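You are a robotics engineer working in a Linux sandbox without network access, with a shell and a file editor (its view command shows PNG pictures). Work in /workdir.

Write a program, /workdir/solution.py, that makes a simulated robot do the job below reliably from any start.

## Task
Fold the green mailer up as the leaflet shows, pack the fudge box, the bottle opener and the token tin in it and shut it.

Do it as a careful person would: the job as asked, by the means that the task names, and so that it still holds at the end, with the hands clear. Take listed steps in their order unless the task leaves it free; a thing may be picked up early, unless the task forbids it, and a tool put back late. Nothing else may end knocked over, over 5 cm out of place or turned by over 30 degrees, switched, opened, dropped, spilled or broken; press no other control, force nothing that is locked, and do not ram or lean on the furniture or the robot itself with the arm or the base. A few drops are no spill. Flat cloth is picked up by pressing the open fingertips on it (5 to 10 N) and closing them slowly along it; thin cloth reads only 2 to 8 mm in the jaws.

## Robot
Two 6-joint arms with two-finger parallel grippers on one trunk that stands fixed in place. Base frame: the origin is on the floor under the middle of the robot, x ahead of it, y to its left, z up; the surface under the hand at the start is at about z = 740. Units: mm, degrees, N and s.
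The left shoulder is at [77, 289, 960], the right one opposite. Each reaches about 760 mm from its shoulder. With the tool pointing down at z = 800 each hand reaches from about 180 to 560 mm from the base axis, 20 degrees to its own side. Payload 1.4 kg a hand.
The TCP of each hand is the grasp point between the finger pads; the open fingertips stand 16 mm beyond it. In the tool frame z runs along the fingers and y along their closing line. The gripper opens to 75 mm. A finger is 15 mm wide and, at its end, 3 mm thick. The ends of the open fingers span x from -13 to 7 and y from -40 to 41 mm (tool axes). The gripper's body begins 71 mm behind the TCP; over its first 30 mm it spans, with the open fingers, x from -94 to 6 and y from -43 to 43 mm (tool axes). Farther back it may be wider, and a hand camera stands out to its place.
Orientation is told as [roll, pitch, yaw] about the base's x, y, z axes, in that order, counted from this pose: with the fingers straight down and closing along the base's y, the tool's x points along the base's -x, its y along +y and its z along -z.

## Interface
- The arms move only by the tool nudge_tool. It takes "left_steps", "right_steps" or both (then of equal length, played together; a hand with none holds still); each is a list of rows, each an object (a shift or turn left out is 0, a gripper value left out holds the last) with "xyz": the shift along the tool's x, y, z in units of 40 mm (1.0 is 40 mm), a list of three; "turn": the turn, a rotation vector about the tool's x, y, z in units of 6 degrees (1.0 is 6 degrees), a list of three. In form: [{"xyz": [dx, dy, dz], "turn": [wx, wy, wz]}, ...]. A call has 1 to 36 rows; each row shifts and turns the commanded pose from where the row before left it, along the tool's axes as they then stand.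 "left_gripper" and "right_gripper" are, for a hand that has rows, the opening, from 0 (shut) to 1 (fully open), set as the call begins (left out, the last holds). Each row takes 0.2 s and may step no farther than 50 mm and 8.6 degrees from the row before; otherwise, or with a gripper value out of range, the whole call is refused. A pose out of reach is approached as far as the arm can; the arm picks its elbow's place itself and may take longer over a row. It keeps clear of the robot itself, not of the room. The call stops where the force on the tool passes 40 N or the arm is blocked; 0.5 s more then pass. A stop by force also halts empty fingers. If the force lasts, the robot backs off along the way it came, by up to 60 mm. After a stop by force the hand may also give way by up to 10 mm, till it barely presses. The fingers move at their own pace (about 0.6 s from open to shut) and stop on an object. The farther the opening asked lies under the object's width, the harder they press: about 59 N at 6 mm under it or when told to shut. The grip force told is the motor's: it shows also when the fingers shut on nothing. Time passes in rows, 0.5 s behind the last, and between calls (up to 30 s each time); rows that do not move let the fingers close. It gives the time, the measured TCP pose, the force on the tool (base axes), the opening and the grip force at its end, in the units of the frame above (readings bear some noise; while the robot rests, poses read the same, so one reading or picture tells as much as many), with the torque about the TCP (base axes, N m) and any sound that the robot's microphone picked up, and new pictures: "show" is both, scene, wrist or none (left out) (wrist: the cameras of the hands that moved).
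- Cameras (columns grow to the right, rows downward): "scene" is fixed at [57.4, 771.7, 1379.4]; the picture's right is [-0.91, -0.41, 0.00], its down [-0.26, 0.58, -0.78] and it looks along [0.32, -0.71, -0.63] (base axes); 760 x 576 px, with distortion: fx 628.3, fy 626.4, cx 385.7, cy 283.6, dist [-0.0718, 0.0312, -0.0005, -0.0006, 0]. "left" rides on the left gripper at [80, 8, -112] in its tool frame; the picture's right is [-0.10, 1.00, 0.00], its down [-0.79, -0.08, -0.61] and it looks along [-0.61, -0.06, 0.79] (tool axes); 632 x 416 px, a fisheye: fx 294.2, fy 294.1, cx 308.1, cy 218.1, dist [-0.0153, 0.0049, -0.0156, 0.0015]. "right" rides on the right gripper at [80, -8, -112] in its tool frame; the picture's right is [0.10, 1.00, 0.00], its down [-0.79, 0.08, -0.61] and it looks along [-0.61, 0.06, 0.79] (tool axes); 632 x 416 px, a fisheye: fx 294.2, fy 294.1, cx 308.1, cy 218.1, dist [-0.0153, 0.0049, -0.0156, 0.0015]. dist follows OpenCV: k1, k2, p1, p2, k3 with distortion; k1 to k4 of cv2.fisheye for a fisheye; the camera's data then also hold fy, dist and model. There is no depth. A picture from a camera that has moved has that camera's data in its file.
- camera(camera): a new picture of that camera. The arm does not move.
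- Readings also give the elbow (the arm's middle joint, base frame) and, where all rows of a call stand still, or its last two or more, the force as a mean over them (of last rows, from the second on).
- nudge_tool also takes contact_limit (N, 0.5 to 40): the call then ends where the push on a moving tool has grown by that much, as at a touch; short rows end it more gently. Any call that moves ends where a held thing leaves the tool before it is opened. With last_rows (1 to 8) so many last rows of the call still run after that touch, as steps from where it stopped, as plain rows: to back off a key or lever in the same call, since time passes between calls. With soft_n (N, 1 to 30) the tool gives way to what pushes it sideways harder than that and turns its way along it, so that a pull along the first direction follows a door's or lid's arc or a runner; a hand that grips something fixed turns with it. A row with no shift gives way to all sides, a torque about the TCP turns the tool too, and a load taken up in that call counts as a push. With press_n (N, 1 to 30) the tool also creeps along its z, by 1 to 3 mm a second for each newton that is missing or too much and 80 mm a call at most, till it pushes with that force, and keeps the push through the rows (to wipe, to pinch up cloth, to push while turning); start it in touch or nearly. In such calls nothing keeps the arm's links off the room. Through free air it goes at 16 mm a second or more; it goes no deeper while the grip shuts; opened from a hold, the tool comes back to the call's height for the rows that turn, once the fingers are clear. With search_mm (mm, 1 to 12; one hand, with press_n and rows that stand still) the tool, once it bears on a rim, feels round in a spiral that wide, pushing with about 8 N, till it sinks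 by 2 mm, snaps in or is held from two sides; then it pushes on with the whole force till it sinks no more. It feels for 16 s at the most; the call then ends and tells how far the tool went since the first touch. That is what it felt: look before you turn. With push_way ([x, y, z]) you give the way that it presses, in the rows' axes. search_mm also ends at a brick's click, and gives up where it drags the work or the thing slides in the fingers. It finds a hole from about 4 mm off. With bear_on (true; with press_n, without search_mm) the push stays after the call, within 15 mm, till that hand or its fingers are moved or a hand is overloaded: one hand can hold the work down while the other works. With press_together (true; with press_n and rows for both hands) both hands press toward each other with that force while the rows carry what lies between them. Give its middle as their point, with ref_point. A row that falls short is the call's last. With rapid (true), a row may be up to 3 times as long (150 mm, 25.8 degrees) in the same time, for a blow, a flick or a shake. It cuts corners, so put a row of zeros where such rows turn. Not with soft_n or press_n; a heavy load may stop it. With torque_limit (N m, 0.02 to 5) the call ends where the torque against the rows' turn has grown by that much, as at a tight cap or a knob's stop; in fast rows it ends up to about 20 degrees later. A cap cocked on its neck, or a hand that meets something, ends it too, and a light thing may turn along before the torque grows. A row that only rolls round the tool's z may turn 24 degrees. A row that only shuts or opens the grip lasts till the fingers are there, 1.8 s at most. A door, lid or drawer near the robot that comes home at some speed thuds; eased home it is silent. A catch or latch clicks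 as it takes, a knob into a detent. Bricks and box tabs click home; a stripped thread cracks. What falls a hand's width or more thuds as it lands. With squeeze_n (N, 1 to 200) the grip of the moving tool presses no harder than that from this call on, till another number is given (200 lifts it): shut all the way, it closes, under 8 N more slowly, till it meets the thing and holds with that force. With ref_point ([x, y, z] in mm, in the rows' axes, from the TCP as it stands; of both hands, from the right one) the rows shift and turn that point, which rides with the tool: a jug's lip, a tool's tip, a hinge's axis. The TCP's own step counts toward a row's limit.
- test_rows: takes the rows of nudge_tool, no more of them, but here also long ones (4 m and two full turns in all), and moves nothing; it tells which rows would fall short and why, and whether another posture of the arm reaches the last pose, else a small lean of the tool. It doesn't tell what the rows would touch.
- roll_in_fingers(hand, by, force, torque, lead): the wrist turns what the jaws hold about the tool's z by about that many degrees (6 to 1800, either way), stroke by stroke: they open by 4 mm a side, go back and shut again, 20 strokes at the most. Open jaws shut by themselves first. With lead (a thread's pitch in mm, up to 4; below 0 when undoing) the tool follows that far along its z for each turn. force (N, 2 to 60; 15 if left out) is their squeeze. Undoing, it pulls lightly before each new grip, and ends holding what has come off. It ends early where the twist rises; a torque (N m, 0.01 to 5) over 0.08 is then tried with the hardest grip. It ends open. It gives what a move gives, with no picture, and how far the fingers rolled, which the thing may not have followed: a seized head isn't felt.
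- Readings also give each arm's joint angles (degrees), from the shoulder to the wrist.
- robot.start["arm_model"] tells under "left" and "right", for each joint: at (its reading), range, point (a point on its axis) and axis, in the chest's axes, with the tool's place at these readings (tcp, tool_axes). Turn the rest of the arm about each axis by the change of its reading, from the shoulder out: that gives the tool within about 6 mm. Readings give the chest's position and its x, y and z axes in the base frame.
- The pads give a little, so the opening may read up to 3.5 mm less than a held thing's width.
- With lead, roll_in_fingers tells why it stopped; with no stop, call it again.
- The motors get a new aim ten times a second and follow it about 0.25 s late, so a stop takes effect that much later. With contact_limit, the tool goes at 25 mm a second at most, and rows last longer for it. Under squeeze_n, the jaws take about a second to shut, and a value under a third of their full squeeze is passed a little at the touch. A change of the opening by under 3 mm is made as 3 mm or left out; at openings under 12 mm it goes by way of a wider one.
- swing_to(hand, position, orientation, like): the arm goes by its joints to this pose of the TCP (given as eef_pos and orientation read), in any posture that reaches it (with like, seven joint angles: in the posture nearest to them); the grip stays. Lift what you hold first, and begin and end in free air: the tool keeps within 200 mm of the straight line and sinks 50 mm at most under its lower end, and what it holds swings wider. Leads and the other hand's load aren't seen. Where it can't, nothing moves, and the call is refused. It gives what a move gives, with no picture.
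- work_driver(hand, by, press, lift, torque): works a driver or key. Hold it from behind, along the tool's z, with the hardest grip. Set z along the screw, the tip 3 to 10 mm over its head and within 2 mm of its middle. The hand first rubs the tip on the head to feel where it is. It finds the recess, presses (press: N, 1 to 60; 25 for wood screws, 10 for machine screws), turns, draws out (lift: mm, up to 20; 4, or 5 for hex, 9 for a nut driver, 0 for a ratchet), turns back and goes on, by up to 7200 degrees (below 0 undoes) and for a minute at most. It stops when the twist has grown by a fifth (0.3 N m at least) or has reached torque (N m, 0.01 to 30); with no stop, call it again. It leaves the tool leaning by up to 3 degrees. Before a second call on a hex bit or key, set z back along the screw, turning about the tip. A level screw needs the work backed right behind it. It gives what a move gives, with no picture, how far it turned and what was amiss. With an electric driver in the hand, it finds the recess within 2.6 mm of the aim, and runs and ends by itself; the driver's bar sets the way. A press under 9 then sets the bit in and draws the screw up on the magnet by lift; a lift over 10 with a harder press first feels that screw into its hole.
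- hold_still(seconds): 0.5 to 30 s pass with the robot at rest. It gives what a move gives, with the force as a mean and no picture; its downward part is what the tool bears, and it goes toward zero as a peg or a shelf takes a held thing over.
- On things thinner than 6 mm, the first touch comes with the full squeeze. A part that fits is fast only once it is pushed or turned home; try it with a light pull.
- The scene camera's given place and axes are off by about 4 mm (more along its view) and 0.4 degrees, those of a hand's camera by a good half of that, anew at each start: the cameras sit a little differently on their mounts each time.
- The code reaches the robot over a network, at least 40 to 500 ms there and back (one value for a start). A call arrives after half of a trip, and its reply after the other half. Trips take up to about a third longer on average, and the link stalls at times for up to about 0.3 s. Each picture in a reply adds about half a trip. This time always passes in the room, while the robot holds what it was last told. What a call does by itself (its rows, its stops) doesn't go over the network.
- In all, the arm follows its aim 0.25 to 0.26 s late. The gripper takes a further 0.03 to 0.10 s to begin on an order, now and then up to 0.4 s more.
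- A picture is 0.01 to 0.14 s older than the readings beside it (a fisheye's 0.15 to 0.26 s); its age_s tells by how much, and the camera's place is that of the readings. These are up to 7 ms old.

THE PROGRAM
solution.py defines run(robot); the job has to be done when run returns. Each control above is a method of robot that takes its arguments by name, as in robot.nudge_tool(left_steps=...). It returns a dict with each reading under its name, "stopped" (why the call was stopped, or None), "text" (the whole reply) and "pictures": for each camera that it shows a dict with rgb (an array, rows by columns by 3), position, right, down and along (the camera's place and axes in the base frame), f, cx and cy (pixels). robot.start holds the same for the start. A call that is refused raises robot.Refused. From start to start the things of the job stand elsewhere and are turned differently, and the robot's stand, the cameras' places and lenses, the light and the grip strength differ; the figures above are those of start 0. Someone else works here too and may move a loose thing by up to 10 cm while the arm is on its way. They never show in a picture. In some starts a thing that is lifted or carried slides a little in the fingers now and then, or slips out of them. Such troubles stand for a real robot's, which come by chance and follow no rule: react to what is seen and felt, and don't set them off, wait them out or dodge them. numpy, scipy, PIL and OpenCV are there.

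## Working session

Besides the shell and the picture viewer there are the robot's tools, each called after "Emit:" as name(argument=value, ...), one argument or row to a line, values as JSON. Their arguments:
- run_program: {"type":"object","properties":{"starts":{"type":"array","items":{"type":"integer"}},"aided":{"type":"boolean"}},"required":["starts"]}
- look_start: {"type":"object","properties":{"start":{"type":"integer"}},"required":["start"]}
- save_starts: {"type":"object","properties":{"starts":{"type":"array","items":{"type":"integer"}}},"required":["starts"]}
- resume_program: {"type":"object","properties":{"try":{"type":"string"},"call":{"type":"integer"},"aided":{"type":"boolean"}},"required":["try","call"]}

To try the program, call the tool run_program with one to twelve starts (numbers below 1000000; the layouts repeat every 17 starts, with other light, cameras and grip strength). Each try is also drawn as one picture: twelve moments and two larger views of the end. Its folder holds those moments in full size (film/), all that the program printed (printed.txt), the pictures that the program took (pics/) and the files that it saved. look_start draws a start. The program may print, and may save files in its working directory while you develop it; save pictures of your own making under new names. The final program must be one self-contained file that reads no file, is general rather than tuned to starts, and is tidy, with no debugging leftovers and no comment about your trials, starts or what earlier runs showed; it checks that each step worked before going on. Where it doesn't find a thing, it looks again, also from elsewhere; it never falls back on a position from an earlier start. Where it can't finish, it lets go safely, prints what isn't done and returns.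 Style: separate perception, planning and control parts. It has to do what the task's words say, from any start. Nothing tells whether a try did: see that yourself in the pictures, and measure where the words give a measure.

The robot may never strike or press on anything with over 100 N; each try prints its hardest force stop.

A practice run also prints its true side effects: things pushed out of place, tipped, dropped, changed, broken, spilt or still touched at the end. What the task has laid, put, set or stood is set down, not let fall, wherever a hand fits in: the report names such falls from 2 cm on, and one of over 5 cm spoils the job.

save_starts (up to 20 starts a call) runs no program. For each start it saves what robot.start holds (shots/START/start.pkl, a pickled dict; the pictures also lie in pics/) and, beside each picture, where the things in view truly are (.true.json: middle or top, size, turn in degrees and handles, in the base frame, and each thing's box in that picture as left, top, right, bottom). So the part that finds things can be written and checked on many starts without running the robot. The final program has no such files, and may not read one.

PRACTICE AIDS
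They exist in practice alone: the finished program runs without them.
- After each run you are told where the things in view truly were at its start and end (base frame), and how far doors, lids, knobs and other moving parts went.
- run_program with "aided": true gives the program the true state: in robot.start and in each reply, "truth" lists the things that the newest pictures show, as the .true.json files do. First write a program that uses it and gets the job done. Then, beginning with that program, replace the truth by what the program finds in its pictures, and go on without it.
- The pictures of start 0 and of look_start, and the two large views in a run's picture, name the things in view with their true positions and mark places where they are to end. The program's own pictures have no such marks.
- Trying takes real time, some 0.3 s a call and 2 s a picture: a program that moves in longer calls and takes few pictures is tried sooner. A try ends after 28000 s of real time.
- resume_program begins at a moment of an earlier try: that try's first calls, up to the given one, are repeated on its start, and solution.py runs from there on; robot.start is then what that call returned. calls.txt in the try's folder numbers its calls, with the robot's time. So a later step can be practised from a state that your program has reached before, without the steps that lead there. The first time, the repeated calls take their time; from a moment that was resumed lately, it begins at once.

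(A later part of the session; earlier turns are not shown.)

```bash
cd /workdir && ls && wc -l src/*
```

```text
cam.py
col0.py
col1.py
col2.py
col3.py
col4.py
dry.py
dryall
ed.py
ev.py
fit0.pkl
fit0.py
fit1.py
fit2.py
fit3.py
fit4.py
hull.py
last
layouts.pkl
lg
lg2
lib0.py
mk
mont.py
pics
plan.py
runs
sg
shots
solution.py
src
src_047
src_048
start0
t1.py
t2.py
t3.py
t4.py
tl.py
top.py
x
  102 src/a_geom.py
   77 src/b_kin.py
   89 src/c_cam.py
   84 src/d_mailer.py
   45 src/d_things.py
  244 src/e_see.py
  283 src/f_ctl.py
  124 src/f_plan.py
  120 src/f_scout.py
  685 src/g_job.py
 1853 total
```

```bash
cd /workdir && sed -n 1,520p src/g_job.py
```

```text
# ======================================================================
# Control: the steps of the job
# ======================================================================

TABLE_FRICTION = 0.55
PIN = 18
CLOSING_POSE = flat_pose(430, 0, -90)


def wall_force(angle, lever=52, width=190):
    """The push that holds a crease at this angle."""
    return 2.26 * width * np.radians(0.45 * angle + 5.5) / lever


def on_tuck(lid, tuck, lever, height):
    return on_panel("tuck", {"back": 89, "lid": lid, "tuck": tuck}, [0, 236.7 + lever, height])


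class Job(Scout):
    def arm_at(self, side):
        """The arm on the robot's left (-1) or right (1)."""
        return self.rig.left if side == LEFT else self.rig.right

    def lift(self, *arms, by=60):
        """Straight up; the fingers part first, so that nothing clings to them."""
        self.rig.move({arm: shift(0, 0, by) @ arm.goal for arm in arms}, grips={arm: max(arm.width, 14) for arm in arms}, wait=3)

    def come_down(self, poses, height=70, **options):
        """From above along the fingers, and slowly for the last bit."""
        self.rig.move({arm: [shift(*p[:3, 2] * z / p[2, 2]) @ p for z in (height, 15)] for arm, p in poses.items()},
                      speed=180, rest=2, **options)
        self.rig.move({arm: shift(0, 0, 2) @ p for arm, p in poses.items()}, speed=40)

    def turn_sideways(self):
        """Press a fingertip of each hand on the blank and slide it on toward its sideways pose."""
        rig, boxes = self.rig, turning_way(self.box, self.table)
        stages = int(np.abs(gap(boxes[1:], boxes[:-1])[:, 5].sum()) / 62) + 1
        boxes = boxes[np.linspace(0, (len(boxes) - 1) / stages, 7).round().astype(int)]
        ways = {}
        for arm, spot in zip(rig.arms, drag_spots(boxes, self.table)):
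            track = np.array([apply(box, spot) for box in boxes])
            ways[arm] = hand(track, -30 * arm.outward, arm.easy_lean(track) + [0, 12 if arm is rig.left else -20])
            log("spot", spot)
        rig.travel({arm: shift(0, 0, 110) @ way[0] for arm, way in ways.items()}, grips=dict.fromkeys(ways, 0), rest=0)
        self.come_down({arm: way[0] for arm, way in ways.items()})
        reach = {arm: np.linalg.norm(way[-1, :3, 3] - way[0, :3, 3]) for arm, way in ways.items()}
        press = {arm: 5 + 8 * reach[arm] / max(reach.values()) for arm in ways}   # the pivot rubs less if it is pressed lightly
        rig.press({arm: -press[arm] * UP for arm in ways})
        trim = {arm: np.zeros(3) for arm in ways}
        pushes = {arm: press[arm] * (TABLE_FRICTION * unit(np.diff(way[:, :3, 3], axis=0)) - UP) for arm, way in ways.items()}
        for part in ([0, 1], [2, 3], [4, 5], [5], [5]):
            rig.move({arm: way[1:][part] for arm, way in ways.items()}, speed=70, push={arm: pushes[arm][part] + trim[arm] for arm in ways})
            for arm in ways:
                trim[arm] = np.clip(trim[arm] + 0.15 * gap(arm.goal, arm.pose)[:3] * [1, 1, 0], -5, 5)
                note(f"slid {np.round(trim[arm], 1)}", arm, Bench(np.eye(4)))
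        rig.move({arm: shift(0, 0, 6) @ arm.pose for arm in ways}, speed=40)
        self.lift(*ways)
        self.box = boxes[-1]

    def pinch_up(self, arm, bench, edge, out, span, yaw, lean, squeeze=8, tilts=(26, 38)):
        """Raise a flat flap a little: one pad takes its edge, the other stands on the card behind its crease."""
        rig = self.rig
        edge, out = np.array([*edge, 0.0]), np.array([*out, 0.0])
        axis, heel = np.cross(out, UP), edge - span * out + BOARD * UP

        def stance(width, tilt, back=0):
            return bench.place(turn_about(heel, tilt * axis) @ hand(heel + (width / 2 - back) * out, yaw, bench.slack * lean))

        above = stance(75, -2, (75 - span) * 0.4)
        rig.move({arm: [shift(0, 0, z) @ above for z in (60, 12)]}, grips={arm: 75}, rest=2, squeeze_n=squeeze)
        rig.settle(arm)
        rig.move({arm: above}, speed=30, rest=0)
        rig.press({arm: -5 * UP}, 0.3)
        note("landed", arm, bench)
        rig.grip({arm: span})
        note("gathered", arm, bench)
        heel += ((bench.tip(arm) - heel) @ out - span / 2) * out
        rig.move({arm: stance(span, -2)}, push={arm: -6 * UP}, rest=0)
        rig.press({arm: bench.wrench(-18 * UP, -8 * out)}, 0.6)
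        on_heel = bench.wrench(-18 * UP - 3 * out, -span / 2 * out)
        for top in tilts:
            rig.grip({arm: span - 6})
            note("shut", arm, bench)
            rig.move({arm: [stance(span, t) for t in np.linspace(0, top, 4)[1:]]}, push={arm: on_heel}, speed=150)
            note("tilted", arm, bench)
            if top < tilts[-1]:
                rig.move({arm: [stance(75, top), stance(75, top / 2), stance(75, 0)]}, grips={arm: 75}, speed=100,
                         push={arm: bench.wrench(-18 * UP, -25 * out)})
                note("again", arm, bench)
                rig.move({arm: stance(span, 0)}, push={arm: bench.wrench(-18 * UP, -25 * out)}, rest=0)
        rig.grip({arm: 75}, squeeze_n=200)
        rig.move({arm: shift(*bench.vector(25 * out + 60 * UP)) @ arm.goal}, speed=100)
        note("pinched", arm, bench)

    def sweep(self, worker, poses, forces, holder, stand, speed=60, rest=1):
        """One hand pushes along poses while the other pins the base against that push."""
        forces = np.zeros((len(poses), 3)) + forces
        self.rig.move({worker: poses, holder: [stand] * len(poses)}, speed=speed, rest=rest,
                             push={worker: forces, holder: forces * [-1, -1, 0] - PIN * UP})

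    def drive(self, worker, poses, forces, holder, stand, bench, stride=2, gain=0.15):
        """Sweep in short stretches, and push harder or softer by how far the hand lags after each."""
        extra = aside = 0
        for first in range(0, len(poses), stride):
            part = slice(first, first + stride)
            ways = unit(forces[part])
            self.sweep(worker, poses[part], forces[part] + extra * ways + aside * bench.vector([1, 0, 0]), holder, stand, 70)
            note(f"drive {extra:.1f} {aside:.1f}", worker, bench)
            lag = gap(worker.goal, worker.pose)[:3]
            extra = np.clip(extra + gain * lag @ ways[-1], -2, 9)
            aside = np.clip(aside + 0.1 * lag @ bench.vector([1, 0, 0]), -3, 3)

    def push_wall(self, name, angles, bench, worker, grip, holder, stand, along=0, rest=3):
        """Push a long wall through these angles, near its top."""
        def tip(angle):
            return on_panel(name, {name: angle}, [along, np.sign(PANELS[name][1][1]) * 111, -3.2])

        forces = [wall_force(a) * unit(tip(a + 1) - tip(a - 1)) if a > before else np.zeros(3)
                  for a, before in zip(angles, [2 * angles[0] - angles[1], *angles])]
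        self.sweep(worker, bench.hand([tip(a) for a in angles], *grip), bench.vector(forces), holder, stand, 70, rest)
        note("pushed", worker, bench)

    def flatten(self, name, bench, worker, grips, holder, stand, along=0):
        """Press a long wall that leans far in almost flat, so that it springs back to upright."""
        def tip(angle):
            return on_panel(name, {name: angle}, [along, np.sign(PANELS[name][1][1]) * 112, -2])

        angles = np.array([148, 154, 160, 160, 160, 160])
        forces = [(wall_force(a) + 0.3 * (a - 138)) * unit(tip(a + 1) - tip(a - 1)) for a in angles]
        self.drive(worker, bench.hand([tip(a) for a in angles], *grips), bench.vector(forces), holder, stand, bench, 1, 0.4)

    def dwell(self, seconds=5):
        """A crease that is held for some seconds springs back less."""
        self.rig.take(self.rig.robot.hold_still(seconds=seconds))
        note("held")

    def sideways_bench(self):
        """With +x toward the robot; also the arms by the front wall and by the lid."""
        return Bench(self.box, -1, np.clip((self.box[0, 3] - 345) / 75, 0.1, 1)), self.rig.right, self.rig.left

    def loosen_front(self):
        bench, arm, _ = self.sideways_bench()
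        self.pinch_up(arm, bench, (30, -121.8), (0, -1), 67, 180, (22, 0))

    def loosen_tuck(self):
        bench, _, arm = self.sideways_bench()
        self.pinch_up(arm, bench, (0, 294.4), (0, 1), 65, 180, (22, 0))

    def fold_back(self):
        bench, holder, worker = self.sideways_bench()
        grip, stand = (180, (8, 52)), bench.hand([12, -32, 2], 180, (12, -52))
        self.come_down({worker: bench.hand([0, 307, 3], *grip), holder: stand}, 50, grips={worker: 0, holder: 0})
        self.rig.press({holder: -PIN * UP})
        self.sweep(worker, bench.hand([[0, 307, 5], [0, 282, 5]], *grip), bench.vector([0, -1, 0]), holder, stand, 40, 2)
        note("under", worker, bench)
        tips = [on_panel("tuck", {"back": 42 * t, "lid": 18 * t, "tuck": 15 + 10 * t}, [0, 294.4, -3.2])
                - 14 * unit([0, 0.7, 1]) for t in np.linspace(0.15, 1, 7)]
        self.sweep(worker, bench.hand(tips, *grip), 0, holder, stand, 80)
        note("raised", worker, bench)
        tips = [on_panel("lid", {"back": b, "lid": l}, [0, y, -3.2]) for b, l, y in ((52, 18, 215), (60, 14, 170), (68, 8, 130))]
        self.sweep(worker, bench.hand(tips, *grip), bench.vector([[0, -1, 0.5], [0, -2.5, 0.5], [0, -4, 1]]), holder, stand, 80)
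        note("slid", worker, bench)
        self.push_wall("back", np.linspace(75, 140, 6), bench, worker, grip, holder, stand, rest=0)
        self.flatten("back", bench, worker, (180, (8, 40)), holder, stand)
        self.push_wall("back", [140, 120, 100, 85, 70], bench, worker, grip, holder, stand, rest=0)
        self.rig.move({worker: bench.hand([0, 130, 50], *grip), holder: shift(0, 0, 25) @ holder.goal}, grips={holder: 14}, wait=4, speed=60)
        note("holder up", holder, bench)
        self.rig.move({holder: shift(*bench.vector([0, -100, 50])) @ holder.goal})
        note("holder off", holder, bench)

    def fold_front(self):
        bench, worker, stop = self.sideways_bench()
        stand = bench.hand([30, 65, 0], 180, (10, 45))
        # wall angle, lean of the hand, the fingertips' y and z, force along y and z
        way = np.array([[19, 16, -136, 5, 0, 0], [19, 16, -120, 5, 4, 0], [27, 13, -118, 11, 6, 0],
                        [36, 10, -115, 17, 6, 0], [48, 6, -108, 25, 6, 0], [60, 3, -98, 32, 6, -0.5],
                        [75, 0, -83, 39, 6, -1], [90, 0, -67, 44, 6, -1.5], [105, 0, -49, 48, 7, -2],
                        [118, 10, -35, 47, 7.5, -3], [130, 20, -27, 42, 7.5, -5], [141, 28, -20, 35, 7.5, -7]])
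        poses = bench.hand(np.column_stack([30 + 0 * way[:, 0], way[:, 2:4]]), 180, np.column_stack([15 + 0 * way[:, 0], -way[:, 1]]))
        forces = bench.vector(np.column_stack([0 * way[:, 0], way[:, 4:]]))
        self.come_down({worker: poses[0], stop: stand}, 45, grips={worker: 0, stop: 0})
        self.rig.press({stop: -PIN * UP})
        self.drive(worker, poses[1:], forces[1:], stop, stand, bench)
        self.flatten("front", bench, worker, (180, (15, -28)), stop, stand, 30)
        self.push_wall("front", [140, 120, 100, 85, 70], bench, worker, (180, (15, -25)), stop, stand, 30, 0)
        self.rig.move({worker: bench.hand([30, -130, 110], 180, (15, -20)), stop: shift(*bench.vector([0, 90, 70])) @ stop.goal}, wait=2)

    def grip_card(self, *arms, **options):
        self.rig.grip(dict.fromkeys(arms, 0), **options)
        if not all(1 < arm.width < 5 for arm in arms):
            raise Trouble("the fingers missed the card")

    def turn_square(self):
        """Take the mailer by its front wall and turn it on toward its square pose."""
        rig, arm = self.rig, self.rig.right
        way = plan_turn(arm, self.box, square_pose(self.table))
        rig.travel({arm: shift(0, 0, 85) @ way[0]}, grips={arm: 50}, rest=0)
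        rig.move({arm: [shift(0, 0, 40) @ way[0], way[0]]}, speed=120, rest=2)
        self.grip_card(arm)
        note("gripped", arm, Bench(self.box))
        in_hand = inv(arm.pose) @ self.box
        rig.move({arm: way}, speed=120, rest=2)
        self.box = laid_flat(arm.pose @ in_hand)
        rig.grip({arm: 40})
        self.lift(arm, by=80)

    def pin_base(self, side):
        """The other arm pins the base at its far end, while the arm on this side works."""
        holder = self.arm_at(-side)
        stand = Bench(self.box, -side).hand([46, -20, 2], 86, (14, -21))
        self.rig.move({holder: shift(0, 0, 110) @ stand}, grips={holder: 0}, speed=200, rest=0)
        self.come_down({holder: stand}, 50)
        self.rig.press({holder: -PIN * UP})
        return holder, stand

    def fold_ears(self, side):
        bench, worker = Bench(self.box, side), self.arm_at(side)
        self.rig.move({worker: bench.hand([200, -10, 110], 35, (30, -10))}, grips={worker: 0})
        holder, stand = self.pin_base(side)
        # ear angle, the hand's yaw and lean
        for wall, way, grips in (("back", 1, [[-58, 50, 33, 0], [0, 45, 33, -3], [45, 30, 27, -28], [90, 22, 20, -38], [135, 22, 20, -38]]),
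                                 ("front", -1, [[-58, 20, 25, -15], [90, 20, 22, -5], [135, 20, 27, 0]])):
            if self.angles[wall + " ear", side] > 55:
                continue
            ear, grips = (wall + " ear", 1), np.array(grips)

            def tip(angle, lever=33):
                return on_panel(ear, {wall: 88, ear: angle}, [95 + lever, way * 74, -6])

            def pose(angle, lever=33):
                yaw, *lean = [np.interp(angle, grips[:, 0], column) for column in grips.T[1:]]
                return bench.hand(tip(angle, lever), yaw, lean)

            start, around = pose(-60, 44), np.array([[75, -35, 45], [52, 16, 15], [12, 16, 0], [0, 3, 0]]) * [1, way, 1]
            self.sweep(worker, [shift(*bench.vector(v)) @ start for v in around], 0, holder, stand, 140, 0)
            note("behind", worker, bench)
            angles = [-30, 0, 22, 45, 68, 90, 112, 133]
            forces = bench.vector([wall_force(a + 25, 40, 36) * unit((tip(a + 1) - tip(a - 1)) * [1, 1, 0]) for a in angles])
            self.steer({worker: [pose(a) for a in angles], holder: [stand] * len(angles)},
                       {worker: forces, holder: -forces - PIN * UP}, bench)
            self.dwell(3)
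            back = [pose(a) for a in (110, 80, 45)]
            self.sweep(worker, back + [shift(*bench.vector([55, -25 * way, 45])) @ back[-1]], 0, holder, stand, 130, 0)
            note("let go", worker, bench)
        self.lift(holder, by=110)

    def right_back_wall(self, side):
        """Pinch a back ear and draw it down to the floor and a little up again; that stands its wall upright."""
        rig, arm, bench = self.rig, self.arm_at(side), Bench(self.box, side)
        hold = bench.hand([97, 24, 33], 90, (0, -44))
        rig.travel({arm: shift(*bench.vector([20, -60, 80])) @ hold}, grips={arm: 40}, rest=0)
        self.come_down({arm: hold}, 45)
        self.grip_card(arm, squeeze_n=8)
        note("ear held", arm, bench)
        rig.move({arm: shift(*bench.vector([-2, -6, -7])) @ hold}, push={arm: bench.vector([0, -1, -3])}, speed=30)
        rig.press({arm: bench.vector([0, -1.5, -7])}, 0.6)
        note("ear down", arm, bench)
        rig.move({arm: shift(*bench.vector([0, 2, 2.4])) @ arm.pose}, rest=2)
        rig.settle(arm)
        note("ear up", arm, bench)
        rig.move({arm: [arm.goal @ shift(0, 0, -60), shift(*bench.vector([100, -70, 80])) @ hold]}, grips={arm: 36}, wait=4, squeeze_n=200)
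        note("ear free", arm, bench)

    def raise_side(self, side):
        rig, worker, holder = self.rig, self.arm_at(side), self.arm_at(-side)
        outer, top, inner = (("outer", 1), ("top", 1), ("inner", 1))
        bench, far, lean = Bench(self.box, side), Bench(self.box, -side), (48, -8)
        hold = hand([35, -61, 44], 180, (8, -2))
        if self.angles["back"] < 86.5 and self.angles["outer", side] < 15:
            self.right_back_wall(side)
        rig.move({holder: [far.place(shift(0, 0, z) @ hold) for z in (70, 40, 0)],
                  worker: bench.hand([[255, -15, z] for z in (110, 60, 25)], 90, lean)}, grips={holder: 45, worker: 0}, rest=2)
        self.grip_card(holder)
        in_hand = inv(holder.pose) @ self.box
        rig.move({holder: far.place(turn_about([98, 0, 0], [0, 8, 0]) @ hold)}, push={holder: 1.0 * UP}, speed=60)
        note("tipped", holder, far)
        rig.move({worker: bench.hand([[245, -15, 9], [216, -15, 9]], 90, lean)}, speed=60)
        note("under", worker, bench)
        rig.move({holder: far.place(hold)}, speed=60)
        self.box = laid_flat(holder.pose @ in_hand)
        bench = Bench(self.box, side)
        rig.grip({holder: 30})
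        log(self.box[:2, 3], yaw_of(self.box))
        note("down", holder, far)
        self.lift(holder, by=40)
        holder, stand = self.pin_base(side)
        tips = [on_panel(inner, {outer: 45 * t, top: 17 * t, inner: 15 * t}, [228.7, -15, -3.2])
                - 13 * unit([0.6, 0, 1]) for t in np.linspace(0.25, 1, 5)]
        self.sweep(worker, bench.hand(tips + [[125, -15, 75]], 90, lean), bench.vector([-1, 0, 0.5]), holder, stand, 70)
        note("raised", worker, bench)
        self.roll_side(bench, worker, holder, stand)

    def roll_side(self, bench, worker, holder, stand):
        """The open fingers stand the outer wall up and roll the rest over it; then they squeeze and press till the tabs click."""
        rig, clicks = self.rig, self.rig.clicks

        def straddle(width, tilt, height, out=0):
            toe = np.array([100.5 + out, -20, height])
            return bench.place(turn_about(toe, [0, tilt, 0]) @ hand(toe - [width / 2, 0, 0], 90, (0, -16)))

        rig.grip({worker: 47})
        self.sweep(worker, [straddle(47, 48, 53, 8)], bench.vector([-2, 0, 0]), holder, stand, 80)
        note("upright", worker, bench)
        self.sweep(worker, [straddle(47, 32, 53, 2), straddle(47, 18, 54)], bench.vector([-1, 0, -1.5]), holder, stand, 80, 2)
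        note("rolled", worker, bench)
        push = np.array([-1, 0, -2.0])
        for tilt, height in ((12, 52), (5, 44), (0, 33)):
            push[0] += 0.25 * (gap(worker.goal, worker.pose)[:3] @ bench.vector([1, 0, 0]))
            self.sweep(worker, [straddle(47, tilt, height)], bench.vector(push), holder, stand, 60, 2)
            note(f"down {push[0]:.1f}", worker, bench)
            push += [-0.7, 0, -0.7]
        rig.move({worker: straddle(28, -3, 16)}, push={worker: bench.vector([-2, 0, -4])}, speed=40, grips={worker: 28}, rest=1)
        note("near", worker, bench)
        for attempt in range(3):
            if attempt:
                self.lift(worker, by=22)
                rig.move({worker: [straddle(11, 0, z) for z in (85, 20)]}, grips={worker: 40}, speed=80)
            rig.move({worker: straddle(11, 0, 20)}, push={worker: bench.vector([-1, 0, 0])}, speed=30, grips={worker: 0}, rest=3)
            note("shut", worker, bench)
            rig.move({worker: straddle(11, -5, 18)}, push={worker: -8 * UP}, speed=30, grips={worker: 0}, squeeze_n=16)
            note("tilt", worker, bench)
            rig.move({worker: straddle(11, -3, 9)}, push={worker: -18 * UP}, speed=15)
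            note("dragged", worker, bench)
            rig.move({worker: straddle(11, 0, 18)}, grips={worker: 45}, rest=3, squeeze_n=200)
            note("open", worker, bench)
            rig.move({worker: straddle(11, 5, 85)})
            self.come_down({worker: bench.hand([92, -15, 65], 50, (14, -16))}, 22, grips={worker: 0})
            rig.press({worker: -20 * UP})
            note("pressed", worker, bench)
            if rig.clicks > clicks:
                break
        else:
            print("The tabs of a side wall were not heard to lock.")
        self.lift(worker, holder, by=100)

    def approach(self, arm, item, grip):
        """Hover over the item and look at it; False if it no longer lies where it was."""
        self.rig.travel({arm: shift(0, 0, 60) @ item.pose @ grip}, grips={arm: 75})
        view = self.rig.look(arm)
        score, pose = find_item(view, item, item.pose, 50)
        log("approach", item.name, score, gap(pose, item.pose))
        if score < SURE - 0.1:
            if not self.spot(item, [view]):
                self.search(item)
            return False
        moved, item.pose = gap(pose, item.pose), pose
        note_item(item)
        return np.linalg.norm(moved[:2]) < 25 and abs(moved[5]) < 15

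    def take_up(self, arm, item, grip):
        """Close the fingers on the item; False if they hold nothing."""
        rig, pick = self.rig, item.pose @ grip
        rig.move({arm: shift(0, 0, 24) @ pick}, grips={arm: min(75, item.grip_width + 28)}, rest=2)
        rig.settle(arm)
        rig.move({arm: pick}, speed=45, rest=2)
        note("at item", arm, Bench(item.pose))
        rig.grip({arm: 0}, squeeze_n=30)
        rig.grip({arm: 0})
        note("gripped", arm, Bench(item.pose))
        rig.carrying = abs(arm.width - item.grip_width) < 6
        if rig.carrying:
            return True
        self.set_free(arm, 75)
        return False

    def set_free(self, arm, width):
        self.rig.carrying = False
        self.rig.move({arm: [arm.goal @ shift(0, 0, -z) for z in (30, 75)]}, grips={arm: width}, wait=3, squeeze_n=200)

    def drag_item(self, arm, item, way):
        """Pull an item that lies too awkwardly for a grip, with the fingertips on its top."""
        rig, before = self.rig, item.pose
        if not self.approach(arm, item, inv(before) @ way[0]):
            return
        way = shift(*(item.pose - before)[:3, 3]) @ way
        rig.move({arm: shift(0, 0, 14) @ way[0]}, grips={arm: 0}, rest=2)
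        rig.settle(arm)
        rig.move({arm: way[0]}, speed=40)
        rig.press({arm: -6 * UP}, 0.3)
        note("on item", arm, Bench(item.pose))
        rig.move({arm: way[1:]}, push={arm: 6 * (TABLE_FRICTION * unit(way[-1, :3, 3] - way[0, :3, 3]) - UP)}, speed=80)
        item.pose = shift(*(arm.pose - way[0])[:2, 3], 0) @ item.pose
        self.lift(arm, by=70)

    def move_aside(self, item, zone):
        """Bring an item toward a free spot within easy reach, outside the zone."""
        rig, arm, obstacles = self.rig, self.arm_at(item.side), panel_edges(self.box, self.angles)
        others = np.vstack([i.footprint() for i in self.items if i is not item] + [obstacles[:, :2]])
        spot = free_spot(item, arm, self.table, zone, others)
        targets = flat_pose(*spot, yaw_of(item.pose) + np.array([0, 45, -45, 90, -90]))
        plan = plan_carry(arm, item, item.grips(np.arange(-32, 33, 8)), targets, obstacles)
        log("aside", item.name, spot, plan is not None)
        if plan is None:
            return self.drag_item(arm, item, plan_drag(arm, item, spot, obstacles))
        grip, target = plan
        if self.approach(arm, item, grip) and self.take_up(arm, item, grip):
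            rig.move({arm: shift(0, 0, 42) @ arm.goal})
            rig.travel({arm: shift(0, 0, 42) @ target @ grip}, speed=150)
            rig.move({arm: shift(0, 0, 12) @ target @ grip}, rest=0)
            rig.move({arm: shift(0, 0, -1) @ target @ grip}, speed=40, rest=2)
            item.pose = target
            self.set_free(arm, item.grip_width + 20)

    def in_the_way(self):
        zone = work_zone(self.box, self.table)
        return [item for item in self.items if zone.distance(item.footprint()).min() < 0]

    def clear_space(self):
        """Move one of the items out of the way; the outer ones go first."""
        item = max(self.in_the_way(), key=lambda item: abs(item.pose[1, 3]))
        self.move_aside(item, work_zone(self.box, self.table))

    def put_in(self, arm, item, grip, slot):
        """Carry the item over the wall and set it down on the floor of the box."""
        rig, side = self.rig, item.side
        if not self.take_up(arm, item, grip):
            return
        tilt = turn_about(slot[:3, 3], [item.tilt, 0, 0])
        place = shift(0, 0, abs(np.sin(np.radians(item.tilt))) * item.grip_width / 2) @ tilt @ slot
        above = tilt @ shift(0, 0, 82) @ inv(tilt) @ place
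        beside = shift(side * 230 - above[0, 3], -25 - above[1, 3], 0) @ above
        rig.move({arm: shift(0, 0, 42) @ arm.goal}, rest=0)
        rig.travel({arm: self.box @ beside @ grip}, speed=150)
        item.pose = arm.pose @ inv(grip)
        score, pose = find_item(rig.look(arm), item, item.pose, 12)
        log("in hand", score, gap(inv(item.pose) @ pose, np.eye(4)))
        if score > SURE - 0.15:
            grip = inv(pose) @ arm.pose
        box = self.box
        if self.measure([self.arm_at(-side)], {}) and self.lies_at(box, 6, 3):
            self.box = box
        rig.move({arm: self.box @ above @ grip}, rest=2)
        note("above", arm, Bench(self.box))
        rig.settle(arm)
        rig.move({arm: self.box @ blend(place, above, 0.27) @ grip}, speed=70, rest=2)
        rig.settle(arm)
        note("in", arm, Bench(self.box))
        rig.move({arm: self.box @ shift(0, 0, -1) @ place @ grip}, speed=40, rest=2)
        note("down", arm, Bench(self.box))
        item.pose, rig.carrying = self.box @ slot, False
        rig.move({arm: self.box @ above @ grip}, grips={arm: arm.width + 7}, wait=3, speed=90, squeeze_n=200)
        rig.grip({arm: 75})
        score, pose = find_item(rig.look(arm), item, item.pose, 25)
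        log("in box", score, apply(inv(self.box), pose[:3, 3]), yaw_of(inv(self.box) @ pose))
        rig.move({arm: self.box @ shift(0, -15, 30) @ beside @ grip}, speed=200, rest=0)
        if score > SURE - 0.15:
            item.pose = pose
            note_item(item)
        else:
            self.search(item)

    def is_packed(self, item):
        return (np.abs(apply(inv(self.box), item.pose[:3, 3])[:2]) < [80, 48]).all()

    def pack(self, item):
        """Put the item in; one that is not handy for that is first brought nearer."""
        arm, obstacles = self.arm_at(item.side), panel_edges(self.box, self.angles)
        slots = flat_pose(item.slot[0] * self.items[-1].side, item.slot[1], item.turns, BOARD)
        plan = plan_carry(arm, item, item.grips([0]), self.box @ slots, obstacles, -item.side * self.box[:3, 0])
        if plan is None:
            self.move_aside(item, Zone(obstacles + 70 * unit(obstacles - self.box[:3, 3])))
        elif self.approach(arm, item, plan[0]):
            self.put_in(arm, item, plan[0], inv(self.box) @ plan[1])

    def steer(self, ways, forces, bench, grips=None, gain=0.12):
        """Follow poses one by one, {arm: poses}; the expected forces are trimmed by how far each hand lags."""
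        trim = {arm: np.zeros(3) for arm in ways}
        for i in range(max(len(way) for way in ways.values())):
            self.rig.move({arm: way[i] for arm, way in ways.items()}, push={arm: forces[arm][i] + trim[arm] for arm in ways},
                          speed=70, grips=grips)
            for arm in ways:
                trim[arm] = np.clip(trim[arm] + gain * gap(arm.goal, arm.pose)[:3], -3, 3)
                note(f"steer {np.round(trim[arm] @ bench.frame[:3, :3], 1)}", arm, bench)

    def crease_lid(self):
        """Press the lid down once, so that it will stay half shut when the wings are in."""
        rig, arm, bench = self.rig, self.arm_at(RIGHT), Bench(self.box)

        def pose(lid, along, lean):
            return bench.hand(on_panel("tuck" if along > 115 else "lid", {"back": 89, "lid": lid, "tuck": 15}, [25, 122 + along, -4]), 22, lean)

        stages = [(-10, 160, (50, -3)), (12, 152, (42, 0)), (35, 118, (32, 0)), (55, 100, (22, -5)), (72, 92, (15, -10)), (88, 90, (15, -10))]
        start = shift(*bench.vector([0, 14, 0])) @ pose(*stages[0])
        rig.travel({arm: shift(*bench.vector([110, -10, 25])) @ start}, grips={arm: 0})
        rig.move({arm: [shift(*bench.vector([30, 0, 25])) @ start, start]})
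        for stage in stages:
            rig.move({arm: pose(*stage)}, push={arm: -max(0, stage[0] / 25) * UP}, speed=80)
            note("creasing", arm, bench)
        self.dwell()
        rig.move({arm: bench.hand([25, -31, 150], 22, (20, -10))}, speed=60)
        rig.move({arm: bench.hand([140, -40, 190], 60, (25, -25))})

    def fold_wings(self):
        rig, wing = self.rig, ("wing", 1)
        benches = {self.arm_at(side): Bench(self.box, side) for side in (LEFT, RIGHT)}
        leans = {rig.left: 34, rig.right: 29}

        def hold(arm, lid, angle):
            on_wing = inv(panel_poses({"back": 90})[wing]) @ hand([122, 59, 136], 180, (leans[arm], 0))
            return benches[arm].place(panel_poses({"back": 89, "lid": lid, wing: angle})[wing] @ on_wing)

        def go(stages, down=0, **options):
            rig.move({arm: [hold(arm, *stage) for stage in stages] for arm in benches}, push={arm: -down * UP for arm in benches}, **options)
            for arm, b in benches.items(): note("wing", arm, b)

        rig.travel({arm: hold(arm, 48, 0) @ shift(15, 0, -70) for arm in benches}, grips={arm: 70 for arm in benches})
        go([(48, 0)], speed=80, rest=2)
        self.grip_card(*benches)
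        self.box = CLOSING_POSE
        benches = {self.arm_at(side): Bench(self.box, side) for side in (LEFT, RIGHT)}
        go([(40, 0)], 1, speed=60)
        go([(13, 0)], 3, speed=100)
        go([(13, a) for a in np.linspace(0, 50, 4)], 3, speed=120)
        go([(13, a) for a in np.linspace(50, 95, 4)], 3, speed=120, rest=2)
        go([(25, 95)], 2, speed=100)
        go([(43, 92)], 1, speed=90, rest=2)
        rig.move({arm: arm.goal @ shift(0, 0, -36) for arm in benches}, grips={arm: 16 for arm in benches}, wait=3, speed=60)
        for arm, b in benches.items(): note("let go", arm, b)
```

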